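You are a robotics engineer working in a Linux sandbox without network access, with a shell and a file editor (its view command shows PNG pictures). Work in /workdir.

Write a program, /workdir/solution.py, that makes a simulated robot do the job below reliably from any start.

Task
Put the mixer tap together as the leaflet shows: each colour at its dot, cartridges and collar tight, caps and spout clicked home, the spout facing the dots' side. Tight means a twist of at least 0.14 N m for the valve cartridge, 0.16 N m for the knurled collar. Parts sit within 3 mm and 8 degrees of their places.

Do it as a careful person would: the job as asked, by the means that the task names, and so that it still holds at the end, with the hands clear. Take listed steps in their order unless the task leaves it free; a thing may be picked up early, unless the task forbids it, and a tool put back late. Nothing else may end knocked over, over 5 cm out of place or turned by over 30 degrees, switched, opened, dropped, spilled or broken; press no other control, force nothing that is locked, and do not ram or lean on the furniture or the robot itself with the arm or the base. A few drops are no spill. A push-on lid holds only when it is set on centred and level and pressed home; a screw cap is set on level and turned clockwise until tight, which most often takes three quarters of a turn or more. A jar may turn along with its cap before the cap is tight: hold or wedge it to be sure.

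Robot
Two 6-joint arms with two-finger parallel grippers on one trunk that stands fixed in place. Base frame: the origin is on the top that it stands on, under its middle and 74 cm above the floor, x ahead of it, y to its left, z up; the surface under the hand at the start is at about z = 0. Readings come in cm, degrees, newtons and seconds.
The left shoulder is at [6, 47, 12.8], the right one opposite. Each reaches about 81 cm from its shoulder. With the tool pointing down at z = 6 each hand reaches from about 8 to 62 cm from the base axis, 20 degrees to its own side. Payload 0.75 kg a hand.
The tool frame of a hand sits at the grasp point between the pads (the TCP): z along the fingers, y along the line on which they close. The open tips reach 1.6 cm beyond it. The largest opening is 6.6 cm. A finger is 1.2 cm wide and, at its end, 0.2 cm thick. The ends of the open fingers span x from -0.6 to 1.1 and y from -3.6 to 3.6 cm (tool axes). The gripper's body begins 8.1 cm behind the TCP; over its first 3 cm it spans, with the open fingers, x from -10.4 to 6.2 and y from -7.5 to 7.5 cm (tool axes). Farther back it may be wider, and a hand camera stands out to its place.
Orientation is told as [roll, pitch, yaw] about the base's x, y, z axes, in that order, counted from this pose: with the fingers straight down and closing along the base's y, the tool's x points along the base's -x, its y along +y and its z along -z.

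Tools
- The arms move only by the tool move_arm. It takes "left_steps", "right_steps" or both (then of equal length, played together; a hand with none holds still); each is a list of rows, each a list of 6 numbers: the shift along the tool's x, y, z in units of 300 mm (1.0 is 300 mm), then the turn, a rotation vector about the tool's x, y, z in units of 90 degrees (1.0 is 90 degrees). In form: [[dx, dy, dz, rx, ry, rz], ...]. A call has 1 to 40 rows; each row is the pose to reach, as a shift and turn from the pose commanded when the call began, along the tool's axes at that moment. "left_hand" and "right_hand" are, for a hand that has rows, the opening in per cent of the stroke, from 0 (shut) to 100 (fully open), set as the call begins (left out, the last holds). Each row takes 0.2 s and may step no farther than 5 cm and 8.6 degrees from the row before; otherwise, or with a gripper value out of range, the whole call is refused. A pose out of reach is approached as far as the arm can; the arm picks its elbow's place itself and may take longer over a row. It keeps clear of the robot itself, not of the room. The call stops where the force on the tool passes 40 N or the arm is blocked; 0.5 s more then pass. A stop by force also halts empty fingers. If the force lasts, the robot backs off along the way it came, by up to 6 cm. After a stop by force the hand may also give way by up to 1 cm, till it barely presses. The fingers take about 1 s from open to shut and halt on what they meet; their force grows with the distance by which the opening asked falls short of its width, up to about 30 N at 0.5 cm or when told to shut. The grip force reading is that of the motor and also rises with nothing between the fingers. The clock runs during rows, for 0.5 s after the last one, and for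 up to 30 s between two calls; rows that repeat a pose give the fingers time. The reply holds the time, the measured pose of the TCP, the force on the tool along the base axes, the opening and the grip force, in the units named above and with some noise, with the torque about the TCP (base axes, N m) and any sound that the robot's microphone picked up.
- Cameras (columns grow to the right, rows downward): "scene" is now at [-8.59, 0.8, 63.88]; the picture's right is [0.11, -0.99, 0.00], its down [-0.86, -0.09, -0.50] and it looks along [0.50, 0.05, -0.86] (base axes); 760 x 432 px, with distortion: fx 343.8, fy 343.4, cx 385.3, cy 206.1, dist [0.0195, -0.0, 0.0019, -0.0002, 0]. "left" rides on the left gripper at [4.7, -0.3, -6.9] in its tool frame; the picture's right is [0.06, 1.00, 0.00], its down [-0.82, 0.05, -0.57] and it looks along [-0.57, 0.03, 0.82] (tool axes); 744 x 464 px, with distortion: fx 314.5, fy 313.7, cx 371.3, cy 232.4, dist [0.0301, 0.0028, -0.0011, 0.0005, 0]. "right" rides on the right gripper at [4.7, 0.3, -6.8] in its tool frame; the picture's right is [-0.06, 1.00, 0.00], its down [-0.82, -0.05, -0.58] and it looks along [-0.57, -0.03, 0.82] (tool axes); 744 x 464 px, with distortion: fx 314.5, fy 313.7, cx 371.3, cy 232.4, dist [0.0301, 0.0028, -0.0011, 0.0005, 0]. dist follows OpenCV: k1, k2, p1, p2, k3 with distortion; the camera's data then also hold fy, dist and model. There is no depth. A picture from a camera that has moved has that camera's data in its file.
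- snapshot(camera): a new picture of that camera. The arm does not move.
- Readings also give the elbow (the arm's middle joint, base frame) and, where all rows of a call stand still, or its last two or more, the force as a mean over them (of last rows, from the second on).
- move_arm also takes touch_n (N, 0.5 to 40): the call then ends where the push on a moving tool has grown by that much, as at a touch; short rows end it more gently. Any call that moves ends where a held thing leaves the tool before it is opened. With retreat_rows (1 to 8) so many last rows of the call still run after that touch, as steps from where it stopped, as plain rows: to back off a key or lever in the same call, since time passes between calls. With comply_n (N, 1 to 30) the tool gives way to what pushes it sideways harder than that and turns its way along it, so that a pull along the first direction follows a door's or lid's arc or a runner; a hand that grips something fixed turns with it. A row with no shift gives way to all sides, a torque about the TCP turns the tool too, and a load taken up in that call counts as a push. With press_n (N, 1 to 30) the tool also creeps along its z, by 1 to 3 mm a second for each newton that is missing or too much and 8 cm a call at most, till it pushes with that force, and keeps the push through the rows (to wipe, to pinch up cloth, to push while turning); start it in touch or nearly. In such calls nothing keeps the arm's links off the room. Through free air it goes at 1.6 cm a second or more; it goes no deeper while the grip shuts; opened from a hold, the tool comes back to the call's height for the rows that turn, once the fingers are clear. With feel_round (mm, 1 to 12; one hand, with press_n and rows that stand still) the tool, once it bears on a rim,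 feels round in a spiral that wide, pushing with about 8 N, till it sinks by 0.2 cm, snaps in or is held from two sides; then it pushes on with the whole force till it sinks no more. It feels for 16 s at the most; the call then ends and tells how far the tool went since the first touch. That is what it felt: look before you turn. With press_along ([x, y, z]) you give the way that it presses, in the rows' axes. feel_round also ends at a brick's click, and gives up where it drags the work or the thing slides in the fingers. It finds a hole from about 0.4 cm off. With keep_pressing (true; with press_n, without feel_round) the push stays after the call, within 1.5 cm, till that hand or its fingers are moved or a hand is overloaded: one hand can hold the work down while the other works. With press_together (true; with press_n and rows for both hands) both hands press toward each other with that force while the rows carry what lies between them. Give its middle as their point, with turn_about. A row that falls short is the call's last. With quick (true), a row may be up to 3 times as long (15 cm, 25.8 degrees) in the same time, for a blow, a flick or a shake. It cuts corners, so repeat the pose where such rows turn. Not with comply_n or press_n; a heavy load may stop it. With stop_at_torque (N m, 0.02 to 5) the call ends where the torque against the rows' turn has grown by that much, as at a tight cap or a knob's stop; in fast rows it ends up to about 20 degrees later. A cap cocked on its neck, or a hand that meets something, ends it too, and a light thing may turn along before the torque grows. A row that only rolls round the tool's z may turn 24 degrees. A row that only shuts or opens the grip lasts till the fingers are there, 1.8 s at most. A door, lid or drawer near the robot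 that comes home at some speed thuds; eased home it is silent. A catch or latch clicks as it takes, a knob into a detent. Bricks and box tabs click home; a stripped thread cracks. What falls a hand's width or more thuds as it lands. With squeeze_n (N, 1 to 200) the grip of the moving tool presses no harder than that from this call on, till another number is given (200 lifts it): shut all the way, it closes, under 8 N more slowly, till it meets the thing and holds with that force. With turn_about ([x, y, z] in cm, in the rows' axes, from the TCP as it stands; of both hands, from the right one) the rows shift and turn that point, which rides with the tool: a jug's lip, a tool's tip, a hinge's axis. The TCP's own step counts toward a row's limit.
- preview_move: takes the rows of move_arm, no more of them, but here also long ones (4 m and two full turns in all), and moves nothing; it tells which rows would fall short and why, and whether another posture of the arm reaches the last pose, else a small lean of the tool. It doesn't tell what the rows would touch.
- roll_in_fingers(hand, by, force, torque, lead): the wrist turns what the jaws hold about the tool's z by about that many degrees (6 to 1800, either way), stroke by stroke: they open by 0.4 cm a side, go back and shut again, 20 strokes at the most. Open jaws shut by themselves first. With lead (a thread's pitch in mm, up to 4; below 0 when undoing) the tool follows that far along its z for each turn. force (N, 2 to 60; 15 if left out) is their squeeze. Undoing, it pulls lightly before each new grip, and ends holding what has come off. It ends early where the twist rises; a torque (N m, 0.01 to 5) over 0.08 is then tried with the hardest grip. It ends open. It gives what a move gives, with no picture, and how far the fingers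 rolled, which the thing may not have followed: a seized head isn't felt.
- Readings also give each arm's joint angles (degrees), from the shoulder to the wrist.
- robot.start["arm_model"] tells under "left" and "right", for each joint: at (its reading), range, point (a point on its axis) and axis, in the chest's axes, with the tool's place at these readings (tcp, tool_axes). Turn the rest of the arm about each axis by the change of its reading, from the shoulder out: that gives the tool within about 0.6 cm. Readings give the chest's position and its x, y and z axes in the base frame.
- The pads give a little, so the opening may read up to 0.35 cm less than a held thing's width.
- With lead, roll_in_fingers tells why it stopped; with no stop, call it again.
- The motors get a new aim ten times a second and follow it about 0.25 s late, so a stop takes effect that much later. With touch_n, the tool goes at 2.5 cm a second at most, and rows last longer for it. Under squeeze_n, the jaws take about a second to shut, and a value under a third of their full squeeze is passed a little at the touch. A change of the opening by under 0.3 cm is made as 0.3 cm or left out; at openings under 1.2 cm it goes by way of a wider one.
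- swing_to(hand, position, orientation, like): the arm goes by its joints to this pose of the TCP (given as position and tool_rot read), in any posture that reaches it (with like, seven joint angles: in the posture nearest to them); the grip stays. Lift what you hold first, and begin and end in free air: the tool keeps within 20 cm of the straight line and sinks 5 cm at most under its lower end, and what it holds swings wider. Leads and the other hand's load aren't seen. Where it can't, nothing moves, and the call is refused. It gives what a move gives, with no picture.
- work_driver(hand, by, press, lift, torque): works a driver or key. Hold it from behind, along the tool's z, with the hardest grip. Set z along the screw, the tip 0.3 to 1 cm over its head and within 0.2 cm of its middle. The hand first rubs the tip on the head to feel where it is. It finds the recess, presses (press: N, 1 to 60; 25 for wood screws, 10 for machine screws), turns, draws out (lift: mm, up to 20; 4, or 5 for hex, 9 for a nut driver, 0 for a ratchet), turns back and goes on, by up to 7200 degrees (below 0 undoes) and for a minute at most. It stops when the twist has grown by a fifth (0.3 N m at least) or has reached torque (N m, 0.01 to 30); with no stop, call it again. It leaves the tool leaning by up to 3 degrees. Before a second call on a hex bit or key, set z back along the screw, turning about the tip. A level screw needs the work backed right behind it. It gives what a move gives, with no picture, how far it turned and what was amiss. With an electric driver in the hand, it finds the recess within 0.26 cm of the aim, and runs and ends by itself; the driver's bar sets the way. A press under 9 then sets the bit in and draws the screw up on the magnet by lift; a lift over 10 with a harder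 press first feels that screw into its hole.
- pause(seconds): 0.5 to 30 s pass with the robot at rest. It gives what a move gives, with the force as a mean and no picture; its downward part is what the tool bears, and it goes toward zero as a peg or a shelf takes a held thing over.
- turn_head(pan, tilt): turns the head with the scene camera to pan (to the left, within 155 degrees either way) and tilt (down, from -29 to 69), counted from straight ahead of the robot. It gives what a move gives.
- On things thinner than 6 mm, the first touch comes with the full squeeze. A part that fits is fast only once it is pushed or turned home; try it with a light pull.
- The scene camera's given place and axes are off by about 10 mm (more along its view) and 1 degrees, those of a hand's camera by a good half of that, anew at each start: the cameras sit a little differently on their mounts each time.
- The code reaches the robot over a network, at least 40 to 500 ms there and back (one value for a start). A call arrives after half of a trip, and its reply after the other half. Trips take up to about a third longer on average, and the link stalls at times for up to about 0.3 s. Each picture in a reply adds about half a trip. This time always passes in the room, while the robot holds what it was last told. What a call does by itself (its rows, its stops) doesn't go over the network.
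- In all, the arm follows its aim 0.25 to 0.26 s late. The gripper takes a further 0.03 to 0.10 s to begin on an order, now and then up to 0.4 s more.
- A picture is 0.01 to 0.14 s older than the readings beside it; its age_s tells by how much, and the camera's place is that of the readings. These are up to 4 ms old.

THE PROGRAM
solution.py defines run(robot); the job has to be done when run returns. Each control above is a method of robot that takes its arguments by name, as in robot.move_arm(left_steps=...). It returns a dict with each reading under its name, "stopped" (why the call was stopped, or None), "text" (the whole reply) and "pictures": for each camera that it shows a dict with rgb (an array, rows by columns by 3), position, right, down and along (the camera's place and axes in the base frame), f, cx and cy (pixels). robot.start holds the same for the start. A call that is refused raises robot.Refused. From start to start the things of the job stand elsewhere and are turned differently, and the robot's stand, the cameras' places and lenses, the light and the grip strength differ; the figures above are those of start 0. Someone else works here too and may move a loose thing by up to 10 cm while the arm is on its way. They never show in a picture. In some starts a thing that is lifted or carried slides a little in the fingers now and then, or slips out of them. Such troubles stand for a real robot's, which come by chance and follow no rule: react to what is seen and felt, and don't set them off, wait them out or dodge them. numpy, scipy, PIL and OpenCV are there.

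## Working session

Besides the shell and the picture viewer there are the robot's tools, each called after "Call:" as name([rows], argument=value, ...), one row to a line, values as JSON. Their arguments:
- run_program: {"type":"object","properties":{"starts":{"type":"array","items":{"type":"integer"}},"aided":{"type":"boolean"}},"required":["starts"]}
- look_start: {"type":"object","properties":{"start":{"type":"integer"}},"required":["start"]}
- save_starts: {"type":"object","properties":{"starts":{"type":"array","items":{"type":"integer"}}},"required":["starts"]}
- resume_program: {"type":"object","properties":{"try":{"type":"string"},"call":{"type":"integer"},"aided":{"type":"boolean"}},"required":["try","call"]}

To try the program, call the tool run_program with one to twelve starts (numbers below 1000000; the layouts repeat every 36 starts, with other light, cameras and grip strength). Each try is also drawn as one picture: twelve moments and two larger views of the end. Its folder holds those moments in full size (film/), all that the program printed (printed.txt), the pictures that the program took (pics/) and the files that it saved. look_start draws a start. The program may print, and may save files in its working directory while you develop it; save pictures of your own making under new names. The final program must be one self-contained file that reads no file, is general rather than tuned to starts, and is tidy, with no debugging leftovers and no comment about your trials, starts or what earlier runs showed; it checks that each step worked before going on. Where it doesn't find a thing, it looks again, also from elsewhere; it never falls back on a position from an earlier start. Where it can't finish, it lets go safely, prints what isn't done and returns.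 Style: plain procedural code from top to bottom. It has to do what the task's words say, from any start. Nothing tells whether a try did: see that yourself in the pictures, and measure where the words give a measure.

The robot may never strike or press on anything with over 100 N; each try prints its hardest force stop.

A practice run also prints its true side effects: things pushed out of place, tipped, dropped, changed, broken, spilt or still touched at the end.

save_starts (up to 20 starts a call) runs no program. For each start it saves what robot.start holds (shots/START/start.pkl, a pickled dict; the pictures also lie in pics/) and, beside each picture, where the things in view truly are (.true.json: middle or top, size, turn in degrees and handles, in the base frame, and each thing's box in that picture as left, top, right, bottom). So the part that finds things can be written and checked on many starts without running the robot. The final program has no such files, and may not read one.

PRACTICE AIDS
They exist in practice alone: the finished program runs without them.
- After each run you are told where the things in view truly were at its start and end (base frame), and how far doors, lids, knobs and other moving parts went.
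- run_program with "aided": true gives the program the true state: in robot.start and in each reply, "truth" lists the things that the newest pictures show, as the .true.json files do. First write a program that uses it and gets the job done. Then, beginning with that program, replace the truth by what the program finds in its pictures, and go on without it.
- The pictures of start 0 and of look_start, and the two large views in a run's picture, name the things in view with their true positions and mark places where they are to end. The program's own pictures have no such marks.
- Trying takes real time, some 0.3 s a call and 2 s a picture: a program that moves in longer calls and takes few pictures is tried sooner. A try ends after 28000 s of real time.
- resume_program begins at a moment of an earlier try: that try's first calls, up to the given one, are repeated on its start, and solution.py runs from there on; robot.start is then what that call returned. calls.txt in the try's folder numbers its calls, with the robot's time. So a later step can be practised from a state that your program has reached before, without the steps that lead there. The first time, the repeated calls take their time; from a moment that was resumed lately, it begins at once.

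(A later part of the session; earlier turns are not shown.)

```bash
cd /workdir && cat src/a_base.py src/c_shapes.py src/d_find.py
```

```text
import re
from contextlib import suppress

import cv2
import numpy as np
from scipy.optimize import least_squares
from scipy.sparse import coo_matrix
from scipy.sparse.csgraph import connected_components
from scipy.spatial import cKDTree
from scipy.spatial.transform import Rotation

# ---------------------------------------------------------------- arm geometry (cm, degrees)

SIDE = {'left': -1, 'right': 1}
UPPER_ARM, FOREARM, HAND_LENGTH, ELBOW_BEND = 30.585, 30.0, 19.97, 11.23
JOINT_LOW = np.array([-60, -100, 24, -150, 12, -170])
JOINT_HIGH = np.array([74.5, 67, 168, 150, 122, 170])
FULL_OPENING = 6.6
DOWN = np.diag([-1.0, 1.0, -1.0])
UP = np.array([0.0, 0.0, 1.0])
ARM = {}


def turn(axis, degrees):
    """Rotation matrices about the x, y or z axis (0, 1, 2)."""
    angle = np.radians(degrees)
    i, j = (axis + 1) % 3, (axis + 2) % 3
    R = np.zeros(np.shape(angle) + (3, 3))
    R[..., axis, axis] = 1
    R[..., i, i] = R[..., j, j] = np.cos(angle)
    R[..., j, i] = np.sin(angle)
    R[..., i, j] = -np.sin(angle)
    return R


def frame(R=np.eye(3), p=(0, 0, 0)):
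    T = np.zeros(np.broadcast_shapes(np.shape(R)[:-2], np.shape(p)[:-1]) + (4, 4))
    T[..., :3, :3], T[..., :3, 3], T[..., 3, 3] = R, p, 1
    return T


def twist(v):
    """The frame given by a shift and a rotation vector."""
    return frame(Rotation.from_rotvec(v[3:6], degrees=True).as_matrix(), v[:3])


def rotvec(R):
    return Rotation.from_matrix(R[..., :3, :3]).as_rotvec(degrees=True)


def carry(T, points):
    return points @ np.swapaxes(T[..., :3, :3], -1, -2) + T[..., None, :3, 3]


def shifted(T, shift):
    return frame(p=shift) @ T


def length(v):
    return np.linalg.norm(v, axis=-1)


def wrap(degrees, period=360):
    return (degrees + period / 2) % period - period / 2


def heading_of(T):
    return np.degrees(np.arctan2(T[..., 1, 0], T[..., 0, 0]))


def tip_frame(p, heading, pitch=0.0):
    """Fingertips at p, closing level and across the heading; a negative pitch leans them along it."""
    return frame(turn(2, heading) @ turn(1, pitch) @ DOWN, p)


def shoulder(hand):
    return np.array([6.0, -47.0 * SIDE[hand], 12.8])


def forward(hand, q):
    """Tool frame and elbow for the joint angles q."""
    s = SIDE[hand]
    plane = turn(2, s * q[..., 0])
    fore = plane @ turn(1, q[..., 1] + q[..., 2])
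    R = fore @ turn(2, s * q[..., 3]) @ turn(1, q[..., 4]) @ turn(2, s * q[..., 5])
    elbow = shoulder(hand) + UPPER_ARM * (plane @ turn(1, q[..., 1] + ELBOW_BEND))[..., 2]
    return frame(R, elbow + FOREARM * fore[..., 2] + HAND_LENGTH * R[..., 2]), elbow


def inverse(hand, T):
    """Joint angles for tool frames, elbow up; what lies beyond reach gets a stretched elbow."""
    s = SIDE[hand]
    wrist = T[..., :3, 3] - HAND_LENGTH * T[..., :3, 2] - shoulder(hand)
    heading = np.degrees(np.arctan2(wrist[..., 1], wrist[..., 0]))
    bend = np.arccos(np.clip((length(wrist) ** 2 - UPPER_ARM ** 2 - FOREARM ** 2) / (2 * UPPER_ARM * FOREARM), -1, 1))
    lean = np.degrees(np.arctan2(length(wrist[..., :2]), wrist[..., 2])
                      - np.arctan2(FOREARM * np.sin(bend), UPPER_ARM + FOREARM * np.cos(bend)))
    bend = np.degrees(bend)
    M = np.swapaxes(turn(2, heading) @ turn(1, lean + bend), -1, -2) @ T[..., :3, :3]
    return np.stack([s * heading, lean - ELBOW_BEND, bend + ELBOW_BEND,
                     s * np.degrees(np.arctan2(M[..., 1, 2], M[..., 0, 2])),
                     np.degrees(np.arccos(np.clip(M[..., 2, 2], -1, 1))),
                     s * np.degrees(np.arctan2(M[..., 2, 1], -M[..., 2, 0]))], -1)


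def flange(hand, q):
    """Where the tool truly is for the joint readings q."""
    return ARM[hand]['base'] @ forward(hand, q + ARM[hand]['offset'])[0]


def tips(hand, q=None):
    return flange(hand, ARM[hand]['q'] if q is None else q) @ ARM[hand]['tips']


def joints_for(hand, T):
    arm = ARM[hand]
    return inverse(hand, np.linalg.inv(arm['base']) @ T @ np.linalg.inv(arm['tips'])) - arm['offset']


def in_range(q, spare=0.0):
    return ((q > JOINT_LOW + spare) & (q < JOINT_HIGH - spare)).all(-1)


# ---------------------------------------------------------------- the things, as sets of round solids

def solid(start, end, radius, colour='chrome', hole=0.0, taper=None, rims=True):
    """A cylinder or cone between two points; plain numbers are heights on the z axis."""
    start, end = [np.array(p, float) if np.ndim(p) else p * UP for p in (start, end)]
    axis = (end - start) / length(end - start)
    across = np.cross([0.36, 0.48, 0.8], axis)
    across /= length(across)
    return {'T': frame(np.c_[across, np.cross(axis, across), axis], start), 'height': length(end - start),
            'radii': (radius, taper or radius), 'hole': hole, 'colour': colour, 'rims': rims}


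def moved(shape, T):
    return [dict(s, T=T @ s['T']) for s in shape]


def arch(degrees):
    return np.array([ARCH_RADIUS * (1 - np.cos(np.radians(degrees))), 0, ARCH_HEIGHT + ARCH_RADIUS * np.sin(np.radians(degrees))])


ARCH_RADIUS, ARCH_HEIGHT, BOSS_SPACING = 4.3, 10.2, 7.5
SHAPES = {
    'seat seal': [solid(0, 0.8, 0.9, 'black', 0.42)],
    'base ring': [solid(0, 0.8, 2.3, 'black', 1.6)],
    'shroud': [solid(0, 3.0, 2.0, hole=1.6), solid(3.0, 3.4, 2.0, hole=0.5, taper=1.6)],
    'handle': [solid(0, 1.6, 1.1, hole=0.52)] + [
        solid(UP + a * d, UP + b * d, r, rims=False) for d in turn(2, np.arange(4) * 90)[..., 0]
        for a, b, r in ((1.1, 2.0, 0.35), (2.05, 2.75, 0.52))],
    'strainer': [solid(0, 0.8, 1.25, 'green')],
    'bush': [solid(0, 1.4, 1.25, 'white', 0.95)],
    'spout seal': [solid(0, 0.8, 1.25, 'orange', 0.97)],
    'collar': [solid(0, 1.2, 2.2, hole=1.85), solid(1.2, 1.8, 2.2, hole=0.98, taper=2.12)],
    'spout': [solid(2.6, 3.5, 1.3), solid(3.5, ARCH_HEIGHT, 0.9, rims=False),
              solid(arch(180), arch(180) - 2.7 * UP, 0.95, rims=False)]
    + [solid(arch(a), arch(a + 20), 0.9, rims=False) for a in range(0, 180, 20)],
    'spigot': [solid(0.2, 2.6, 0.85, 'brass'), solid(2.6, 3.5, 1.3), solid(3.5, ARCH_HEIGHT, 0.9, rims=False)],
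    'stand': [solid(0, 2.6, 2.5, 'dark')],
    'middle boss': [solid(4.4, 7.4, 1.77, 'brass', 1.37)],
}
for tint in ('red', 'blue'):
    SHAPES[tint + ' boss'] = [solid(4.4, 6.4, 1.46, 'brass', 1.04)]
    SHAPES[tint + ' cap'] = [solid(0, 0.8, 0.9, tint), solid(0.8, 1.2, 0.9, tint, taper=0.7)]
    SHAPES[tint + ' cartridge'] = [solid(0, 1.2, 0.9, 'brass'), solid(1.2, 2.4, 1.35, 'brass'),
                                   solid(2.4, 3.0, 1.2, tint), solid(3.0, 5.8, 0.4, 'brass')]
SHAPES['bosses'] = (SHAPES['middle boss'] + moved(SHAPES['red boss'], frame(p=[0, BOSS_SPACING, 0]))
                    + moved(SHAPES['blue boss'], frame(p=[0, -BOSS_SPACING, 0])))


# ---------------------------------------------------------------- finding shapes in pictures

# Mean and spread of log(red / green), log(green / blue) and log brightness, as compared with the table.
COLOURS = {
    'wood': [[0.10, 0.16, 0.0], [0.08, 0.15, 0.3]], 'dark': [[0.15, 0.12, -0.8], [0.12, 0.17, 0.35]],
    'black': [[-0.08, -0.08, -0.7], [0.1, 0.12, 0.55]], 'white': [[-0.06, -0.08, 0.35], [0.08, 0.1, 0.3]],
    'green': [[-0.75, 0.45, -0.3], [0.2, 0.2, 0.6]], 'orange': [[0.42, 0.54, -0.1], [0.12, 0.17, 0.35]],
    'brass': [[0.22, 0.95, -0.4], [0.13, 0.3, 0.45]], 'red': [[0.85, 0.1, -0.45], [0.3, 0.18, 0.55]],
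    'blue': [[-0.52, -0.68, -0.25], [0.22, 0.2, 0.5]],
}
LABEL = {name: k + 1 for k, name in enumerate(COLOURS)}


def prepare(view):
    """Add to a view the direction of its edges and its colours as compared with the table's."""
    if 'edges' in view:
        return view
    view['clear'] = clear_pixels(view)
    log = np.log(cv2.GaussianBlur(view['rgb'].astype(np.float32), (0, 0), 0.8) + 10)
    gx, gy = cv2.Sobel(log, -1, 1, 0) / 8, cv2.Sobel(log, -1, 0, 1) / 8
    xx, yy, xy = (gx * gx).mean(2), (gy * gy).mean(2), (gx * gy).mean(2)
    edges = np.dstack([xx - yy, 2 * xy]) * (view['clear'] / (xx + yy + 0.045 ** 2))[..., None]
    view['edges'] = np.round(edges * 127).astype(np.int16)
    colours = np.dstack([log[..., 0] - log[..., 1], log[..., 1] - log[..., 2], log.mean(2)])
    small, weight = colours[2::4, 2::4], view['clear'][2::4, 2::4]
    weight = weight * np.exp(-((small[..., :2] - [0.26, 0.36]) ** 2 / [0.15 ** 2, 0.2 ** 2]).sum(2)).astype(np.float32) + np.float32(1e-9)
    table = cv2.GaussianBlur(small * weight[..., None], (0, 0), 15) / cv2.GaussianBlur(weight, (0, 0), 15)[..., None]
    colours -= cv2.resize(table, colours.shape[1::-1]) * np.float32([0.5, 0.5, 1])
    misfit = [(((colours - mean) / spread) ** 2) @ np.float32([0.5] * 3) + np.log(spread).sum()
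              for mean, spread in np.float32(list(COLOURS.values()))]
    view['colours'] = (np.argmin(misfit, 0) + 1).astype(np.uint8) * view['clear']
    return view


def without_edges_of(points, view):
    """The view with no edges where it shows the things that these points fill."""
    columns, rows = project(prepare(view), points).T
    height, width = view['clear'].shape
    covered = np.histogram2d(rows, columns, (height, width), ((0, height), (0, width)))[0]
    return dict(view, edges=view['edges'] * (cv2.blur(covered, (11, 11)) < 0.001)[..., None])


def hidden(points, eye, shape):
    """Which points some solid of the shape hides from the eye."""
    T = np.array([s['T'] for s in shape])
    p = (points - T[:, None, :3, 3]) @ T[:, :3, :3]
    d = ((eye - points) / length(eye - points)[:, None]) @ T[:, :3, :3] + 1e-9
    height, outer, hole = np.array([[s['height'], min(s['radii']), s['hole']] for s in shape]).T[..., None]
    ends = np.sort([-p[..., 2] / d[..., 2], (height - p[..., 2]) / d[..., 2]], 0)
    a, b, c = (d[..., :2] ** 2).sum(2), (p * d)[..., :2].sum(2), (p[..., :2] ** 2).sum(2)
    inside = []
    for radius in (outer - 0.03, hole + 0.03 * (hole > 0)):
        half = np.sqrt(np.maximum(b * b - a * (c - radius ** 2), 0))
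        inside.append(np.maximum(np.minimum((half - b) / a, ends[1]) - np.maximum((-half - b) / a, np.maximum(ends[0], 0)), 0))
    return (inside[0] - inside[1] > 0.06).any(0)


def outline(shape, eye, spacing, others=()):
    """What the eye sees of a shape: edge points with their directions, and surface points with their colours."""
    edges, skin, colours = [], [], []
    for s in shape:
        (r0, r1), height, hole = s['radii'], s['height'], s['hole']
        angles = np.linspace(0, 2 * np.pi, max(int(6.3 * r0 / spacing), 8), endpoint=False)
        out, onward = [np.c_[np.cos(a), np.sin(a), 0 * a] for a in (angles, angles + np.pi / 2)]
        e = (eye - s['T'][:3, 3]) @ s['T'][:3, :3]
        found = []
        if s['rims']:
            found = [[r * out + z * UP, onward] for r, z in ((r0, 0), (r1, height))[r0 != r1:]]
            found += [[hole * out + height * (e[2] > 0) * UP, onward]] * (hole > 0)
        share = (np.arange(int(height / spacing + 0.5))[:, None] + 0.5) / max(int(height / spacing + 0.5), 1)
        if r0 == r1 and length(e[:2]) > 1.2 * r0:
            for a in np.arctan2(e[1], e[0]) + np.array([-1, 1]) * np.arccos(r0 / length(e[:2])):
                found.append([[r0 * np.cos(a), r0 * np.sin(a), 0] + share * height * UP, 0 * share + UP])
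        edges += [np.stack([carry(s['T'], p), d @ s['T'][:3, :3].T], 1) for p, d in found]
        if s['colour'] != 'chrome':
            top = out[::2] * (r1 + hole) / 2 + height * (e[2] > 0) * UP
            side = out[out @ e > 0.35 * length(e)] * (r0 + r1) / 2 + height / 2 * UP
            skin.append(carry(s['T'], np.r_[top[:len(top) * int(abs(e[2]) > 0.3 * length(e))], side]))
            colours += [LABEL[s['colour']]] * len(skin[-1])
    edges, skin = np.concatenate(edges), np.concatenate(skin + [np.zeros((0, 3))])
    seen = ~hidden(np.r_[edges[:, 0], skin], eye, list(shape) + list(others))
    return edges[seen[:len(edges)]], skin[seen[len(edges):]], np.array(colours)[seen[len(edges):]]


def likeness(shape, poses, views, others=(), spacing=0.3):
    """How well the views show the shape at each of some nearby poses, by edges and colours: 0 to 1."""
    middle, sums, weights = poses[len(poses) // 2], np.zeros((2, len(poses))), np.zeros((2, 1))
    back = np.linalg.inv(middle)
    for view in views:
        edges, skin, colours = outline(shape, carry(back, view['T'][None, :3, 3])[0], spacing, moved(others, back))
        at = project(view, carry(middle, np.r_[edges[:, 0], skin]))
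        clear = sample(prepare(view)['clear'], at) > 0
        along = project(view, carry(middle, edges[:, 0] + 0.01 * edges[:, 1])) - at[:len(edges)]
        angle = 2 * np.arctan2(along[:, 1], along[:, 0])
        pixels = project(view, carry(poses, np.r_[edges[:, 0], skin]))
        across = -np.c_[np.cos(angle), np.sin(angle)] * clear[:len(edges), None] / 127
        sums[0] += (sample(view['edges'], pixels[:, :len(edges)]) * across).sum((1, 2))
        sums[1] += (sample(view['colours'], pixels[:, len(edges):]) == colours) @ (1.0 * clear[len(edges):])
        weights[:, 0] += clear[:len(edges)].sum(), clear[len(edges):].sum()
    edges, colours = (sums + [[0], [1]]) / (weights + [[8], [1]])
    return edges * (0.3 + 0.7 * colours)


def fit(shape, pose, views, spans, step, others=(), rounds=3):
    """Search round a pose for the best likeness. Each span is a shift and a turn about the pose's origin, either way."""
    spans = np.array(spans, float)
    size = max(length(s['T'][:3, 3]) + s['radii'][0] for s in shape)
    reach = length(spans[:, :3]) + np.radians(length(spans[:, 3:])) * size
    for _ in range(rounds):
        counts = np.ceil(reach / step - 1e-6).astype(int)
        grid = np.stack(np.meshgrid(*[np.linspace(-1, 1, 2 * n + 1) for n in counts], indexing='ij'), -1).reshape(-1, len(spans)) @ spans
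        poses = frame(Rotation.from_rotvec(grid[:, 3:], degrees=True).as_matrix() @ pose[:3, :3], pose[:3, 3] + grid[:, :3])
        scores = likeness(shape, poses, views, others, np.clip(3 * step, 0.15, 0.5))
        pose, spans, reach, step = poses[scores.argmax()], spans / counts[:, None] * 0.8, reach / counts * 0.8, step * 0.4
    return pose, scores.max()


def sliding(cm, degrees=0):
    """Spans for a thing that slides, and perhaps turns, on a level surface."""
    return [[cm, 0, 0, 0, 0, 0], [0, cm, 0, 0, 0, 0]] + [[0, 0, 0, 0, 0, degrees]] * (degrees > 0)


def best_views(views, point, count):
    """The views that show the surroundings of a point largest."""
    around = point + 1.2 * turn(2, np.arange(4) * 90)[..., 0]
    views = [v for v in views if sample(prepare(v)['clear'], project(v, around)).all() and v['T'][2, 3] > point[2] + 3]
    return sorted(views, key=lambda v: length(v['T'][:3, 3] - point) ** 2 / (v['T'][2, 3] - point[2]))[:count]


def plan_view(views, grid):
    """For level points: how much the views show there of edges (0) and of each colour (its label)."""
    total, weights = np.zeros(grid.shape[:2] + (len(LABEL) + 1,)), 1e-9
    for view in views:
        pixels, sight = project(prepare(view), grid), view['T'][:3, 3] - grid
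        labels = sample(view['colours'], pixels)
        weight = (labels > 0) * np.maximum(sight[..., 2] / length(sight) - 0.4, 0) / length(sight)
        shares = 1.0 * (labels[..., None] == np.arange(len(LABEL) + 1))
        shares[..., 0] = length(sample(view['edges'], pixels) / 127)
        total, weights = total + shares * weight[..., None], weights + weight
    return total / weights[..., None]


# ---------------------------------------------------------------- finding the things on the table

CELL = 0.3
TABLE = np.stack(np.meshgrid(np.arange(-6, 70, CELL), np.arange(-56, 70, CELL), [0.0], indexing='ij'), -1)[:, :, 0]
BOARD = np.array([[-5.1, -12, 0], [4.2, 12, 2.4]])
SHEET = np.array([21, 29.7, 0])  # the leaflet's upper corner
RACK = np.array([[-2, -7.5, 0], [2, 7.5, 1.3]])
TYPICAL_LIKENESS = {'strainer': 0.7, 'spout seal': 0.65, 'red cartridge': 0.35, 'blue cartridge': 0.35, 'red cap': 0.6,
                    'blue cap': 0.6, 'base ring': 0.5, 'seat seal': 0.65, 'collar': 0.58, 'handle': 0.42, 'shroud': 0.53,
                    'bush': 0.65, 'spout': 0.4}
LANDMARKS = ['strainer', 'spout seal', 'red cap', 'blue cap'] + ['seat seal', 'base ring'] * 2
WORLD = {}


def blurred(image, cm):
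    return cv2.GaussianBlur(image, (0, 0), cm / CELL)


def peaks(evidence, count, apart):
    """The places on the table with the most evidence."""
    evidence, least, spots = evidence.copy(), 0.02 * evidence.max(), []
    while len(spots) < count and evidence.max() > least:
        spots.append(TABLE.reshape(-1, 3)[evidence.argmax()])
        evidence[length(TABLE - spots[-1]) < apart] = 0
    return spots


def patches(image, size):
    return np.maximum(blurred(image, size) - blurred(image, size + 2), 0)


def likely_spots(name, plan, cells, count, thorough):
    """Where the plan view has a patch of edges and of the colours that suit a thing; for chrome, or to be thorough,
    also where it has edges of any colour, or crisp ones."""
    shape = SHAPES['stand' if name == 'spout' else name]
    size, labels = 0.8 * max(s['radii'][0] for s in shape), {LABEL[s['colour']] for s in shape if s['colour'] in LABEL}
    edges, spots = patches(plan[..., 0], size) * cells, []
    if labels:
        spots += peaks(edges * np.prod([patches(plan[..., label], size) for label in labels], 0), count, 2)
    if thorough or not labels:
        crisp = patches(np.abs(plan[..., 0] - blurred(plan[..., 0], 0.5)), 1.2)
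        spots += peaks(edges, 2 * count, 2) + peaks(crisp * cells, count, 2)
    return spots


def yawed(angles):
    return frame(turn(2, np.array(angles, float)))


def resting_poses(name):
    """The ways in which a thing may be lying about, with its middle over the origin."""
    if 'cartridge' in name:
        return np.r_[yawed(range(0, 360, 15)) @ frame(turn(1, 90), [-2.9, 0, 1.35]), yawed([0])]
    if name == 'shroud':
        return np.r_[yawed(range(0, 360, 15)) @ frame(turn(1, 90), [-2, 0, 1.95]), yawed([0]), [frame(DOWN, 3.4 * UP)]]
    if name == 'spout':
        return yawed(range(0, 360, 10)) @ frame(turn(1, 3), [-0.07, 0, 0])
    return yawed({'handle': range(0, 90, 10), 'bosses': range(-90, 90, 6)}.get(name, [0]))


def recognise(name, spot, views, reach=1.0):
    """The likeliest pose of a thing near a spot, and its likeness."""
    shape, near, rests = SHAPES[name], best_views(views, spot, 4), resting_poses(name)
    core = [s for s in shape if length(s['T'][:2, 3]) + length(s['T'][:2, 2]) < 0.01]
    if name in ('handle', 'spout'):
        pose, score = fit(core, frame(p=spot), near, sliding(reach), 0.2, rounds=1)
        spot, reach = pose[:3, 3], 0.2
        if score < 0.15:
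            return pose, 0
    pose = max((fit(shape, shifted(rest, spot), near, sliding(reach), 0.2, rounds=1) for rest in rests), key=lambda f: f[1])[0]
    return fit(shape, pose, near, sliding(0.3, 6 * (len(rests) > 1)), 0.12)


def middle_of(name, pose):
    return carry(pose, np.mean([s['T'][:3, 3] + s['T'][:3, 2] * s['height'] / 2 for s in SHAPES[name]], 0)[None])[0]


def sight_landmarks(views, things, reach):
    """Sightings of the things' middles, each measured in one view alone, and their heights."""
    sightings, heights = [], {}
    for thing in things:
        name, pose, landmark, rows = thing['name'], thing['pose'], -1 - len(heights), []
        for view in best_views(views, pose[:3, 3], 10):
            own, score = fit(SHAPES[name], pose, [view], sliding(reach), 0.15)
            seen = (middle_of(name, own) - view['T'][:3, 3]) @ view['T'][:3, :3]
            if score > 0.4:
                rows.append([view['number'], landmark, *(seen[:2] / seen[2])])
        if len(rows) >= 2:
            sightings, heights[landmark] = sightings + rows, middle_of(name, pose)[2]
    return np.array(sightings).reshape(-1, 4), heights


def find_leaflet(points):
    """The leaflet's frame (x along its foot from its middle, y up its face), from the features on it."""
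    points = points[points[:, 2] > 1]
    trios = points[np.random.default_rng(0).integers(len(points), size=(400, 3))]
    normals = np.cross(trios[:, 1] - trios[:, 0], trios[:, 2] - trios[:, 0])
    flat = np.abs(((points - trios[:, :1]) * normals[:, None]).sum(2)) < 0.4 * length(normals)[:, None]
    points = points[flat[flat.sum(1).argmax()]]
    normal = np.linalg.svd(points - points.mean(0))[2][2]
    normal *= np.sign(normal[2])
    foot = np.cross(UP, normal) / length(normal[:2])
    slope = np.cross(normal, foot)
    ends = np.percentile((points - points.mean(0)) @ foot, [1.5, 98.5])
    origin = points.mean(0) + foot * ends.mean() - slope * points[:, 2].mean() / slope[2]
    WORLD['leaflet'] = frame(np.c_[foot, slope, normal], origin)


def centre_leaflet(views):
    """Shift the leaflet's frame along its foot till both side edges lie on steps from white to the browner room."""
    shifts, steps = np.arange(-4, 4, 0.1), 0
    for way in (-1, 1):
        strip = carry(WORLD['leaflet'], np.stack(np.meshgrid(shifts + way * SHEET[0], np.arange(1, 14, 0.5), [0]), -1)[:, :, 0])
        for view in views:
            pixels = project(view, strip)
            colours, seen = np.log(sample(view['rgb'], pixels) + 10.0), sample(prepare(view)['clear'], pixels)
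            paleness = 2 * colours[..., 2] - colours[..., 0]
            steps += way * ((paleness[:, :-6] - paleness[:, 6:]).clip(-0.4, 0.4) * seen[:, :-6] * seen[:, 6:]).sum(0)
    WORLD['leaflet'] = WORLD['leaflet'] @ frame(p=[shifts[steps.argmax() + 3], 0, 0])


def within(T, low, high):
    """The cells of the table within a rectangle that lies along the x axis of T."""
    offset = (TABLE - T[:3, 3]) @ turn(2, heading_of(T))[:, :2]
    return ((offset > low) & (offset < high)).all(-1)


def open_table():
    """The cells of the table where loose things can lie."""
    cells = ~within(WORLD['leaflet'], [1 - SHEET[0], 0], [SHEET[0] - 1, 40]) & (length(TABLE) > 6)
    for hand in SIDE:
        offset = (TABLE - shoulder(hand))[..., :2]
        cells &= (length(offset) > 11.5) & ((offset[..., 0] > 0) | (offset[..., 1] * SIDE[hand] > 8))
    for name, corners in (('tap', BOARD), ('rack', RACK)):
        if name in WORLD:
            cells &= ~within(WORLD[name], *corners[:, :2])
    return cells


def find_tap(views):
    """The tap's frame, with the dots toward -x, and the side of each colour."""
    brass = blurred(plan_view(views, TABLE + 5.5 * UP)[..., LABEL['brass']] * open_table(), 1.2)
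    tap, score = max((recognise('bosses', spot, views, 1.6) for spot in peaks(brass, 7, 4)), key=lambda f: f[1])
    for pose in tap @ yawed([0, 180]):
        dots = carry(pose, np.array([[[-4 + dx, y, 2.4] for dx in (-0.4, 0, 0.4)] for y in (-BOSS_SPACING, BOSS_SPACING)]))
        shares = plan_view(views, dots).mean(1)[:, [LABEL['red'], LABEL['blue']]]
        red = int(shares[1, 0] + shares[0, 1] > shares[0, 0] + shares[1, 1])
        if score > 0.15 and min(shares[red, 0], shares[1 - red, 1]) > 0.15:
            WORLD.update(tap=pose, bosses={'red': (2 * red - 1) * BOSS_SPACING, 'blue': (1 - 2 * red) * BOSS_SPACING, 'middle': 0})
    DEBUG['tap'] = score, shares  # DEBUG


def find_rack(views):
    """The frame of the low rack: where edges best make up all four sides of its outline."""
    edges = plan_view(views, TABLE + RACK[1, 2] * UP)[..., 0]
    edges, half, tries = (edges - blurred(edges, 1)) * open_table(), RACK[1, :2], []
    for yaw in range(-90, 90, 3):
        offset = CELL * np.stack(np.meshgrid(*[np.arange(-28, 29)] * 2, indexing='ij'), -1) @ turn(2, yaw)[:2, :2]
        sides = [(np.abs(offset[..., k] - way * half[k]) < 0.35) & (np.abs(offset[..., 1 - k]) < half[1 - k])
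                 for k in (0, 1) for way in (-1, 1)]
        sides = np.array([cv2.filter2D(edges, -1, side / side.sum()) for side in sides])
        score = sides.min(0) + sides.mean(0)
        tries.append((score.max(), frame(turn(2, yaw), TABLE.reshape(-1, 3)[score.argmax()])))
    DEBUG['rack'] = max(t[0] for t in tries)  # DEBUG
    rough, corners = max(tries, key=lambda t: t[0])[1], RACK[1] * [[1, 1, 1], [1, -1, 1], [-1, -1, 1], [-1, 1, 1]]
    brim = [solid(a, b, 0.02, rims=False) for a, b in zip(corners, np.roll(corners, 1, 0))]
    WORLD['rack'] = fit(brim, rough, best_views(views, rough[:3, 3], 8), sliding(0.6, 5), 0.15)[0]
    DEBUG['rough'] = rough  # DEBUG


def footprint(name, pose, margin):
    """The cells of the table under and round a thing."""
    cells = np.zeros(TABLE.shape[:2], bool)
    for s in moved(SHAPES[name], pose):
        for point in carry(s['T'], np.linspace(0, s['height'], 3)[:, None] * UP):
            cells |= length((TABLE - point)[..., :2]) < s['radii'][0] + margin
    return cells


def credit(views, pose, score, name):
    """How far a find is to be trusted. Chance edges more easily suit few views, or the plain outline of a fallen shroud."""
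    count, fallen = len(best_views(views, middle_of(name, pose) * [1, 1, 0], 4)), name == 'shroud' and pose[2, 2] < 0.7
    return score / TYPICAL_LIKENESS[name] * count / (count + 1) * (0.75 if fallen else 1)


def find_things(views, names, known=(), area=True, count=10, standards=(0.75, 0.45)):
    """Search the table for things of these names, apart from the known ones: first for those that show clearly, then
    more thoroughly, and asking for less likeness, for the rest. Returns those that were found."""
    missing, found, plans, tries = list(names), list(known), {}, []
    for thorough, standard in enumerate(standards):
        cells = open_table() & area
        for thing in found:
            cells &= ~footprint(thing['name'], thing['pose'], 0.3)
        for name in dict.fromkeys(missing):
            level = 3.2 if name == 'shroud' else 1.1
            if level not in plans:
                plans[level] = plan_view(views, TABLE + level * UP)
            spots = likely_spots(name, plans[level], cells, count, thorough)
            tries += [(*recognise(name, spot, views, 1.8), name) for spot in spots]
        DEBUG['tries'] = tries  # DEBUG
        for pose, score, name in sorted(tries, key=lambda t: -credit(views, *t)):
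            apart = all(length((middle_of(name, pose) - middle_of(thing['name'], thing['pose']))[:2]) > 2.2 for thing in found)
            if name in missing and apart and score > standard * TYPICAL_LIKENESS[name]:
                found.append({'name': name, 'pose': pose})
                found[-1]['score'] = score / TYPICAL_LIKENESS[name]  # DEBUG
                missing.remove(name)
    return found[len(known):]


def calibrate(views):
    """Work out both arms' errors from the survey: by the fingers, by features, and by parts of known height."""
    for hand in SIDE:
        sight_fingers(hand, [view for view in views if view['hand'] == hand])
    for number, view in enumerate(views):
        view['number'] = number
    features = match_features(views)
    find_leaflet(adjust(views, features, {}))
    for reach in (2, 0.6):
        sightings, heights = sight_landmarks(views, find_things(views, LANDMARKS, count=4, standards=[0.45]), reach)
        find_leaflet(adjust(views, np.r_[features, sightings], heights))
    centre_leaflet(views)
```

```bash
cd /workdir && cat src/e_move.py src/e_plan.py
```

```text
# ---------------------------------------------------------------- moving

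SOUNDS = []


def read_tool(hand, reply):
    R = Rotation.from_euler('xyz', reply[hand + '_tool_rot'], degrees=True).as_matrix() @ DOWN
    return frame(R, reply[hand + '_position'])


def take_readings(hand, reply):
    arm = ARM[hand]
    arm['q'] = inverse(hand, read_tool(hand, reply))
    arm['width'] = reply[hand + '_gripper_width']
    arm['force'], arm['torque'] = np.array(reply[hand + '_ft_force']), np.array(reply[hand + '_wrist_torque'])
    SOUNDS.extend(re.findall('snap|pop', ' '.join(re.findall('^heard.*', reply['text'], re.MULTILINE))))


def clicked():
    """Whether the part at hand has snapped home and not popped out since."""
    return SOUNDS[-1:] == ['snap']


def heed_slip(robot, hand):
    """The load has slipped: either the fingers have caught it again by a thinner part, or it lies somewhere below them."""
    arm, load = ARM[hand], ARM[hand]['load']
    take_readings(hand, robot.pause(seconds=1.5))
    note('  DROPPED', load['name'], (tips(hand) @ load['held'])[:3, 3], ARM[hand]['width'], DEBUG['calls'])  # DEBUG
    if arm['width'] > 0.3:
        hanging = shifted(load['held'], 2 * UP)
        load.update(width=arm['width'], held=hanging, gripped=hanging)
    else:
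        load['pose'] = shifted(load['pose'], (tips(hand) @ load['held'] - load['pose'])[:3, 3] * [1, 1, 0])
        load['lost'], arm['load'] = True, None


def send(robot, hand, steps, **options):
    """One call of move_arm. Returns whether it ran to its end, without a slip."""
    arm, reply = ARM[hand], robot.move_arm(**{hand + '_steps': steps}, **options)
    take_readings(hand, reply)
    slipped = arm['load'] and ('left the tool' in reply['text'] or arm['width'] < 0.5 * arm['load']['width'])
    if slipped:
        heed_slip(robot, hand)
    if reply['stopped'] or 'out of reach' in reply['text']:
        note('STOP', hand, [l for l in reply['text'].splitlines() if l.startswith(('stopped', 'out'))])  # DEBUG
        arm['command'] = arm['q']
        return False
    return not slipped


def drive(robot, hand, aims):
    """Send the motors through these joint angles, in rows of a size that the robot takes."""
    commands = [ARM[hand]['command']]
    for aim in aims:
        old, new = forward(hand, np.array([commands[-1], aim]))[0]
        rows = int(max(length(new[:3, 3] - old[:3, 3]) / 4.2, length(rotvec(new @ np.linalg.inv(old))) / 7.6)) + 1
        commands += list(np.linspace(commands[-1], aim, rows + 1)[1:])
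    poses = forward(hand, np.array(commands))[0]
    for first in range(0, len(poses) - 1, 40):
        steps = np.linalg.inv(poses[first]) @ poses[first + 1:first + 41]
        if not send(robot, hand, np.c_[steps[:, :3, 3] / 30, rotvec(steps) / 90].tolist()):
            return False
    ARM[hand]['command'] = commands[-1]
    return True


def leads(hand, q):
    """How far each motor's aim has to lead its joint: by the sag under the weight, and either way by the friction."""
    upper, fore, roll, wrist = np.sin(np.radians([q[1] + ELBOW_BEND, q[1] + q[2], q[3], q[4]]))
    weight = 1.27 if ARM[hand]['load'] and ARM[hand]['load']['name'] == 'spout' else 1
    return (weight * np.array([0, -0.82 * upper - 0.62 * fore, -0.5 * fore, 0.5 * fore * roll * wrist, 0, 0]),
            np.array([0.18, 0.42 + 0.68 * abs(upper), 0.43, 0.12, 0.19, 0.16]))


def follow(robot, hand, path):
    """Bring the joints through these angles, and leave them at ease, so that they don't creep on."""
    at, way, aims = ARM[hand]['q'].copy(), np.zeros(6), []
    for q in path:
        moves = np.abs(q - at) > 0.09
        way, at = np.where(moves, np.sign(q - at), way), np.where(moves, q, at)
        sag, friction = leads(hand, at)
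        aims.append(at + sag + way * friction)
    q0 = ARM[hand]['q']  # DEBUG
    done = drive(robot, hand, aims + [aims[-1]] * 2 + [at + sag])
    DEBUG.setdefault('moves', []).append((hand, q0, at, way, ARM[hand]['q'], len(path), ARM[hand]['load'] and ARM[hand]['load']['name'], DEBUG['calls']))  # DEBUG
    return done


def anchor(robot, hand):
    """Rows count from the commanded pose, which can't be read and drifts; a swing to where the hand is makes it known."""
    aim = ARM[hand]['q'] + leads(hand, ARM[hand]['q'])[0]
    T = forward(hand, aim)[0]
    orientation = Rotation.from_matrix(T[:3, :3] @ DOWN).as_euler('xyz', degrees=True)
    with suppress(robot.Refused):
        take_readings(hand, robot.swing_to(hand=hand, position=T[:3, 3].tolist(), orientation=orientation.tolist(),
                                           like=np.insert(aim, 2, 0).tolist()))
        ARM[hand]['command'] = aim
    if ARM[hand]['command'] is not aim: note('  ANCHOR REFUSED', hand, aim)  # DEBUG


def straight(hand, start, goal, step):
    """Joint angles along the straight way between two fingertip frames."""
    move = np.r_[goal[:3, 3] - start[:3, 3], rotvec(goal @ np.linalg.inv(start))]
    share = np.linspace(0, 1, int(max(length(move[:3]) / step, length(move[3:]) / 6)) + 2)[1:, None]
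    R = Rotation.from_rotvec(share * move[3:], degrees=True).as_matrix() @ start[:3, :3]
    return joints_for(hand, frame(R, start[:3, 3] + share * move[:3]))


def sweep(start, goal, step=6.0):
    return np.linspace(start, goal, int(np.abs(goal - start).max() / step) + 2)[1:]


def slide(robot, hand, goal, step=0.6):
    """Move straight. The elbow and the wrist are finer than the shoulder, so they take over its smallest moves."""
    path = straight(hand, tips(hand), goal, step)
    ways = tips(hand, path[-1] + 0.01 * np.eye(6))[:, :3, 3] - tips(hand, path[-1])[:3, 3]
    for joint in (0, 1):
        spared = path[:, joint] - ARM[hand]['q'][joint]
        if np.abs(spared).max() < 0.27:
            path[:, joint] -= spared
            path[:, 2:5] += np.outer(spared, np.linalg.lstsq(ways[2:5].T, ways[joint], rcond=0.1)[0])
    return follow(robot, hand, path)


def settle(robot, hand, goal, within):
    """Move straight, and again if need be, till the fingertips are that close to the goal as seen from above."""
    for _ in range(5):
        if not slide(robot, hand, goal, 0.5):
            return False
        if length((tips(hand) - goal)[:2, 3]) < within:
            break
    return True


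def lower(robot, hand, goal):
    """Move down gently, and again if the height isn't right. Returns how far above the goal the hand is held up."""
    for attempt in range(4):
        if not slide(robot, hand, goal, 0.3):
            return np.inf
        short = (tips(hand) - goal)[2, 3]
        DEBUG['shorts'] = DEBUG.get('shorts', [])[:attempt] + [round(short, 2)]  # DEBUG
        if not 0.12 < abs(short) < 0.7 or short > 0 and attempt == 2:
            break
    return short


def wriggle(robot, hand, goal, radius):
    """Move straight, while the wrist leads the fingertips round in small circles."""
    path = straight(hand, tips(hand), goal, 0.025)
    circles = turn(2, 50 * np.arange(len(path)))[:, :2, 0] / [np.sin(np.radians(path[0, 4])), 1]
    path[:-1, 3:5] += np.degrees(radius / HAND_LENGTH) * circles[:-1]
    return follow(robot, hand, path)


def feel_height(robot, hand, touching):
    """Touch a level surface lightly. Returns how much higher the fingertips meet it than at the expected frame."""
    for depth in (0.3, 0.6, 0.9):
        slide(robot, hand, shifted(touching, -depth * UP), 0.3)
        height = (tips(hand) - touching)[2, 3]
        if height + depth > 0.28:
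            break
    note('  felt %.2f' % height, depth, ARM[hand]['force'])  # DEBUG
    return height


def relax(robot, hand):
    drive(robot, hand, [ARM[hand]['q'] + leads(hand, ARM[hand]['q'])[0]])


def jaws(robot, hand, width, squeeze=200):
    return send(robot, hand, [[0] * 6], squeeze_n=squeeze, **{hand + '_hand': 100 * min(width / FULL_OPENING, 1)})


def aloft(hand, reach, bearing, height, heading, pitch):
    """Joint angles for a pose that is told from the shoulder, alike for both arms."""
    place = shoulder(hand) * [1, 1, 0] + reach * turn(2, SIDE[hand] * bearing)[:, 0] + height * UP
    return joints_for(hand, tip_frame(place, SIDE[hand] * (bearing + heading), pitch))


# ---------------------------------------------------------------- keeping clear of things

def block(low, high, spacing):
    """Points that fill a box."""
    axes = [np.linspace(a, b, int((b - a) / spacing) + 2) for a, b in zip(low, high)]
    return np.stack(np.meshgrid(*axes), -1).reshape(-1, 3)


def filling(shape, spacing):
    """Points that fill a shape's solids."""
    points = []
    for s in shape:
        radius = s['radii'][0]
        box = block((-radius, -radius, 0), (radius, radius, s['height']), spacing)
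        box[:, :2] *= (np.abs(box[:, :2]).max(1) / np.maximum(length(box[:, :2]), 1e-6))[:, None]
        points.append(carry(s['T'], box))
    return np.concatenate(points)


def furnish():
    """Note what stands still, and the bounds beyond which walls may begin."""
    leaflet, tap = WORLD['leaflet'], WORLD['tap']
    robot_body = [solid(0, 1, 5.5), solid(1, 60, 6.2)]
    for hand in SIDE:
        base = [solid(0, 1.5, 11.1), solid(1.5, 13, 10.6), solid(13, 20, 6.5)]
        robot_body += moved(base, frame(p=shoulder(hand) * [1, 1, 0]))
    stands = [carry(thing['pose'], block((-2.7, -2.7, 0), (2.7, 2.7, 2.6), 0.5))
              for thing in WORLD['things'] if thing['name'] == 'spout']
    WORLD['fixtures'] = np.concatenate(stands + [
        carry(tap, block(*BOARD, 0.5)), carry(tap, block((-2.9, -10.6, 2.4), (2.9, 10.6, 4.4), 0.5)),
        carry(tap, block((-1.5, -14.2, 0), (1.5, 14.2, 0.7), 0.5)), carry(tap, filling(SHAPES['bosses'], 0.4)),
        carry(WORLD['rack'], block(*RACK, 0.3)), carry(leaflet, block((-SHEET[0] - 0.3, 0, -0.6), SHEET + [0.3, 1, 0], 0.6)),
        filling(robot_body, 1.2)])
    places = np.array([thing['pose'][:3, 3] for thing in WORLD['things']])
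    WORLD['bounds'] = [max(places[:, 0].max() + 6, leaflet[0, 3] + 18), max(places[:, 1].max() + 9, 57),
                       max(9 - places[:, 1].min(), 62)]


def obstacles(without=None):
    """Points on everything but the given thing: the fixtures, the parts, and a hand that holds one of them."""
    parts = [carry(thing['pose'], filling(SHAPES[thing['name']], 0.3)) for thing in WORLD['things'] if thing is not without]
    hands = [carry(tips(hand), np.r_[HAND_BODY, finger_points(ARM[hand]['width'])[:, :3]])
             for hand in SIDE if ARM[hand]['load'] and ARM[hand]['load'] is not without]
    return cKDTree(np.concatenate([WORLD['fixtures']] + parts + hands))


def finger_points(opening):
    """Points on both fingers in the fingertips' frame, each with the distance that counts as a touch."""
    return np.array([[x, side * (opening / 2 + y), -d, 0.15 + 0.08 * taper]
                     for d in np.r_[0:3:0.5, 3:13:1.0] for taper in [min(d, 8.8)] for side in (-1, 1)
                     for x in np.linspace(max(-0.5 - 0.37 * d, -3.4), 0.5 + 0.2 * taper, 3) for y in (0, 0.2 + 0.45 * taper)])


HAND_BODY = np.concatenate([block(low, high, 1.8) for low, high in [
    ((-2.9, -5.4, -12.1), (2.1, 5.4, -8.9)), ((3.8, -2.2, -11.1), (5.8, 2.2, -8.9)),
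    ((-11.4, -2.5, -16.1), (-3, 2.5, -11.1)), ((-4.2, -3.8, -21), (3.4, 3.8, -13.5))]])


def distance_to_room(points, room, most):
    ahead, left, right = WORLD['bounds']
    return np.min([room.query(points, distance_upper_bound=most)[0], ahead - points[..., 0],
                   left - points[..., 1], right + points[..., 1]], 0)


def gaps(hand, q, opening, room, load=np.zeros((0, 3))):
    """The room that is left round the arm, the hand and the points of its load, for each set of joint angles."""
    T, fingers = tips(hand, q), finger_points(opening)
    body, elbow = carry(T, HAND_BODY), forward(hand, q)[1]
    forearm = np.linspace(elbow, T[..., :3, 3] - 21.6 * T[..., :3, 2], 5, axis=-2)
    return np.concatenate([distance_to_room(carry(T, fingers[:, :3]), room, 3) - fingers[:, 3],
                           np.minimum(distance_to_room(body, room, 3.5), body[..., 2] + 0.2) - 0.8,
                           distance_to_room(carry(T, load), room, 2.5) - 0.2,
                           distance_to_room(forearm, room, 7) - 4.5], -1).min(-1).clip(None, 2)


def strain(hand, frames):
    """How awkward it is for an arm to bring its fingertips to these frames; infinite where it can't."""
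    q, lean = joints_for(hand, frames), np.degrees(np.arccos(np.clip(-frames[..., 2, 2], -1, 1)))
    spare = np.minimum(q - JOINT_LOW, JOINT_HIGH - q) / [6, 10, 15, 30, 15, 40]
    cost = (np.maximum(1 - spare, 0) ** 2).sum(-1) + (lean / 45) ** 2 + (q[..., 3] / 120) ** 2 + (q[..., 5] / 200) ** 2
    cost += np.maximum(5 - q[..., 2] / 12, 0) ** 2  # a stretched arm is unsteady
    return np.where(in_range(q) & (lean < 57) & (np.abs(frames[..., 2, 1]) < 0.18), cost, np.inf)


def backed(T, cm):
    return T @ frame(p=[0, 0, -cm])


def visit_cost(hand, frames, opening, room, extra=0.0, most=24, limit=np.inf):
    """The cost of coming to each frame, along the tool's axis or from above. Only the cheapest few are checked and count."""
    stages = np.array([frames, backed(frames, 2), backed(frames, HOVER), shifted(frames, LIFT * UP)])
    rough, cost = strain(hand, stages).max(0) + extra, np.full(len(frames), np.inf)
    best = [k for k in np.argsort(rough)[:most] if rough[k] < limit]
    if best:
        gap = gaps(hand, joints_for(hand, stages[:, best]), opening, room).min(0)
        cost[best] = rough[best] + np.where(gap > 0.1, 5 * np.maximum(1 - gap / 1.3, 0) ** 2, np.inf)
    return cost


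def raised(hand, q, height):
    """The joint angles with the fingertips at least that high, and drawn in as far as that needs."""
    T = tips(hand, q)
    inward = (shoulder(hand) - T[:3, 3]) * [1, 1, 0]
    shifts = max(height - T[2, 3], 0) * UP + np.arange(0, 20, 2)[:, None] * inward / length(inward)
    choices = joints_for(hand, shifted(T, shifts))
    return choices[in_range(choices, 0.5).argmax()] if in_range(choices, 0.5).any() and T[2, 3] < height else q


def route(hand, goal, opening, room, load):
    """The lowest way to the joint angles that keeps well clear of everything: its corners, and whether it is free."""
    start, routes = ARM[hand]['q'], []
    vias = [[raised(hand, start, height), raised(hand, goal, height)] for height in (0, 6, 9, 12, 15, 19, 23, 26)]
    vias += [[first[0], aloft(hand, *middle), last[1]] for first in vias[1::2] for last in vias[1::2] for middle in WAYPOINTS]
    for via in vias:
        corners = [start] + via + [goal]
        q = np.concatenate([sweep(a, b, 1.5) for a, b in zip(corners, corners[1:])])
        T, gap = tips(hand, q), gaps(hand, q, opening, room, load)
        gap = np.minimum(gap, carry(T, np.r_[load, [[0, 0, 0]]])[..., 2].min(-1))
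        ends = np.minimum(length(T[:, :3, 3] - T[0, :3, 3]) / 5 + gap[0], length(T[:, :3, 3] - T[-1, :3, 3]) / 5 + gap[-1])
        lack = np.maximum(np.minimum(ends - 0.3, 1.9) - gap, 0)
        routes.append((corners[1:], np.all((gap > 0) | (lack < 0.3)), np.sum(lack ** 3)))
        DEBUG['lack'] = routes[-1] is min(routes, key=lambda r: (not r[1], r[2])) and (lack.max(), gap[lack.argmax()]) or DEBUG['lack']  # DEBUG
        if lack.max() == 0:
            break
    return min(routes, key=lambda r: (not r[1], r[2]))[:2]


# ---------------------------------------------------------------- choosing grips and ways

def tips_over(name):
    return 'cartridge' in name or name == 'shroud'


def grips(name):
    """The ways to hold a thing, each with the fingertips' frame in the thing's and a rank: 0 if it can be fitted from
    that grip, 1 if it can only be put elsewhere, 2 if that is a makeshift for tight places."""
    part, found = PARTS[name], []

    def add(rank, point, heading, pitch, width, cost, room=1.4, bite=0.3):
        found.append({'T': backed(tip_frame(point, heading, pitch), -bite), 'heading': heading, 'width': width,
                      'opening': min(width + room, FULL_OPENING), 'rank': rank, 'cost': cost})
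    if name == 'spout':
        for heading in (0, 180):
            for pitch in range(-55, 46, 5):
                add(0, arch(75), heading, pitch, part['width'], 0, bite=1.0)
        return found
    for pitch in range(-180, 180, 5) if tips_over(name) else range(-55, 46, 5):
        rise = (0.3 + 0.3 * abs(np.sin(np.radians(pitch)))) * UP
        point, heading = part['tip'] * UP + rise, 45 * (name == 'handle')
        if name == 'handle' and abs(pitch) > 15:
            add(1, 0.6 * UP + rise, 0, pitch, 5.5, 1)
        elif pitch % 10 == 0 or abs(pitch) > 30:
            add(int(abs(pitch) > 10), point, heading, pitch, part['width'], abs(pitch) / 40 * (abs(pitch) <= 10))
            for skew in (0,) if 'cartridge' in name or abs(pitch) > 55 else (-5, 0, 5):
                add(2, point, heading + skew, pitch, part['width'], 1, room=0.7)
        if 'cartridge' in name and abs(pitch) <= 90:
            add(2, 4.4 * UP, 0, pitch, 0.8, 1, room=0.8)
        if 'cartridge' in name and abs(pitch) >= 90:
            add(2, 0.15 * UP, 0, pitch, 1.8, 2, room=0.8)
        if 'cartridge' in name and abs(pitch) == 90:
            add(2, 1.8 * UP, 0, pitch, part['width'], 4, room=0.8, bite=-0.3)
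        for heading in [*range(-30, 31, 15), *range(150, 211, 15)] if name == 'handle' and pitch % 10 == 5 else ():
            add(2, [2.4, 0, 0.45] + rise, heading, pitch, 1.1, 2, room=1.0)
        for heading in (90, -90) if name == 'base ring' and pitch % 10 == 5 else ():
            add(2, point + [1.95, 0, 0], heading, pitch, 0.7, 2, room=1.0)
    return found


def symmetries(name):
    return yawed({'handle': range(0, 360, 90), 'spout': [0]}.get(name, range(0, 360, 15)))


def fitting(hand, boss, name, grip, room):
    """The cost of fitting a thing from this grip, and the thing's turn about its boss as it goes on."""
    part = PARTS[name]
    if name == 'spout':
        turns = np.arange(0, 360, 10)
        frames = shifted(WORLD['tap'] @ yawed(turns), (part['release'] + 1.6) * UP) @ grip['T']
        cost = visit_cost(hand, frames, grip['opening'], room, np.abs(turns - 180) / 180)
        return cost.min(), turns[cost.argmin()]
    if (hand, boss) not in WORLD['seats']:
        return np.inf, 0
    angle = SIDE[hand] * WORKING_HEADING - grip['heading']
    heights = np.outer([part['release'], part['rims'][0] + ENTRY], UP)
    return strain(hand, shifted(WORLD['seats'][hand, boss] @ yawed(angle), heights) @ grip['T']).max(), angle


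def resting_places(name, boss, room):
    """Free places on the table, each with the cost of getting the thing on from there to its boss: first upright ones;
    then, for a thing that can't be stood up from where it lies, ones on its side; last, ones upside down."""
    spots = TABLE[::8, ::8][open_table()[::8, ::8]]
    free = room.query(spots + UP)[0] - max(length(filling(SHAPES[name], 1)[:, :2]))
    keep = (free > 1.8) & (spots[:, 0] > 8) & (spots[:, 0] < 50) & (np.abs(spots[:, 1]) < 42)
    spots, crowding = spots[keep], 3 * np.maximum(1 - free[keep] / 5, 0) ** 2
    onward, plain = np.full(len(spots), np.inf), min(grips(name), key=lambda grip: (grip['rank'], grip['cost']))
    for hand in SIDE:
        frames = tip_frame(spots + (PARTS[name]['tip'] + HOVER) * UP, SIDE[hand] * WORKING_HEADING)
        taking = np.maximum(strain(hand, frames), strain(hand, shifted(frames, -HOVER * UP)))
        onward = np.minimum(onward, 2 * taking + fitting(hand, boss, name, plain, room)[0])
    ready, turns = np.isfinite(onward), symmetries(name)
    onward[~ready] = onward.min() + 8 + 0.2 * cKDTree(spots[ready]).query(spots[~ready])[0]
    places, costs = (frame(p=spots)[:, None] @ turns).reshape(-1, 4, 4), np.repeat(onward + crowding, len(turns))
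    yield places, costs
    if tips_over(name):
        lying = (frame(p=spots[crowding < 0.5])[:, None] @ resting_poses(name)[:24:2]).reshape(-1, 4, 4)
        frames, opening = lying @ tip_frame((PARTS[name]['tip'] + 0.35) * UP, 180, 40), PARTS[name]['width'] + 1.8
        righting = np.min([visit_cost(hand, frames, opening, room, most=200) for hand in SIDE], 0)
        yield (lying[:, None] @ yawed([0, 180])).reshape(-1, 4, 4), np.repeat(righting + 8, 2)
    if name == 'shroud':
        yield places @ resting_poses(name)[-1], costs + 16


def plan(thing, boss):
    """The best next move for a thing: a hand, a grip, the turn of the thing within its symmetry, and either nothing more,
    to fit it at once, or a place on the table from where it can be taken better."""
    name, room, picks = thing['name'], obstacles(thing), []
    turns, best, on_table = symmetries(name), {'cost': np.inf}, thing['pose'][2, 3] < 4
    for rank, good_enough in enumerate([RELAY_COST, 3 * RELAY_COST, np.inf]):
        for hand in SIDE:
            for grip in [grip for grip in grips(name) if grip['rank'] == rank]:
                frames = thing['pose'] @ turns @ grip['T']
                cost = visit_cost(hand, frames, grip['opening'], room, grip['cost'] + setbacks(thing, hand, frames), limit=best['cost'])
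                if cost.min() < best['cost']:
                    picks.append({'cost': cost.min(), 'hand': hand, 'grip': grip, 'turn': turns[cost.argmin()], 'place': None})
                    onward, angle = fitting(hand, boss, name, grip, room) if rank == 0 and on_table else (np.inf, 0)
                    best = min(best, dict(picks[-1], cost=cost.min() + onward, angle=angle), key=lambda move: move['cost'])
        for places, onward in resting_places(name, boss, room) if rank and name != 'spout' else ():
            for move in sorted(picks, key=lambda move: move['cost']):
                allowed = best['cost'] - RELAY_COST - move['cost']
                worth, grip = onward < allowed, move['grip']
                if worth.any():
                    cost = visit_cost(move['hand'], places[worth] @ grip['T'], grip['opening'], room, onward[worth], 60, allowed)
                    if cost.min() < allowed:
                        best = dict(move, cost=RELAY_COST + move['cost'] + cost.min(), place=places[worth][cost.argmin()])
            if 'hand' in best:
                break
        if best['cost'] < good_enough:
            return best
    return None


def plan_swivel(spout, angle):
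    """The hand and the grip that can turn the fitted spout farthest toward that angle, and by how much."""
    room, angles, choices = obstacles(spout), np.linspace(0, angle, int(abs(angle) / 10) + 2), []
    for hand in SIDE:
        for grip in grips('spout'):
            cost = np.maximum.accumulate(visit_cost(hand, spout['pose'] @ yawed(angles) @ grip['T'], grip['opening'], room))
            cost += np.abs(angle - angles) / 10 + 3 * (angles != angle) + setbacks(spout, hand, spout['pose'] @ grip['T'][None])
            choices.append({'cost': cost.min(), 'hand': hand, 'grip': grip, 'turn': np.eye(4), 'angle': angles[cost.argmin()]})
    return min([move for move in choices if np.isfinite(move['cost'])], key=lambda move: move['cost'], default=None)


def viewpoints(hand, point):
    """Two postures in which a hand's camera looks down aslant at a point, from different sides."""
    headings, pitches, away = [values.ravel() for values in np.meshgrid(np.arange(0, 360, 10), [-40, -48, -56], [15, 17.5, 20, 23])]
    eyes = point - away[:, None] * turn(2, headings)[..., 0] + 8.5 * UP
    frames = tip_frame(eyes, headings, pitches) @ frame(p=ARM[hand]['tips'][:3, 3] - ARM[hand]['mount'][:3, 3])
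    cost = strain(hand, frames) + away / 4
    gap = gaps(hand, joints_for(hand, frames[np.isfinite(cost)]), FULL_OPENING, obstacles())
    cost[np.isfinite(cost)] += np.where(gap > 0.7, 2 * (2 - gap), np.inf)
    pairs = cost[:, None] + cost + 12 * np.cos(np.radians(headings[:, None] - headings)) ** 2
    best = sorted(np.unravel_index(pairs.argmin(), pairs.shape), key=lambda k: -cost[k])
    return list(joints_for(hand, frames[best])) if np.isfinite(pairs.min()) else []


def setbacks(thing, hand, frames):
    """An extra cost for grips like those that were tried in vain on this thing where it lies."""
    cost = np.zeros(len(frames))
    for other, T in thing.get('tried', []):
        near = np.exp(-(length((frames - T)[:, :3, 3]) / 1.5) ** 2)
        cost += near * (2 + 5 * (other == hand) * np.exp(-(length(rotvec(frames @ np.linalg.inv(T))) / 20) ** 2))
    return cost
```

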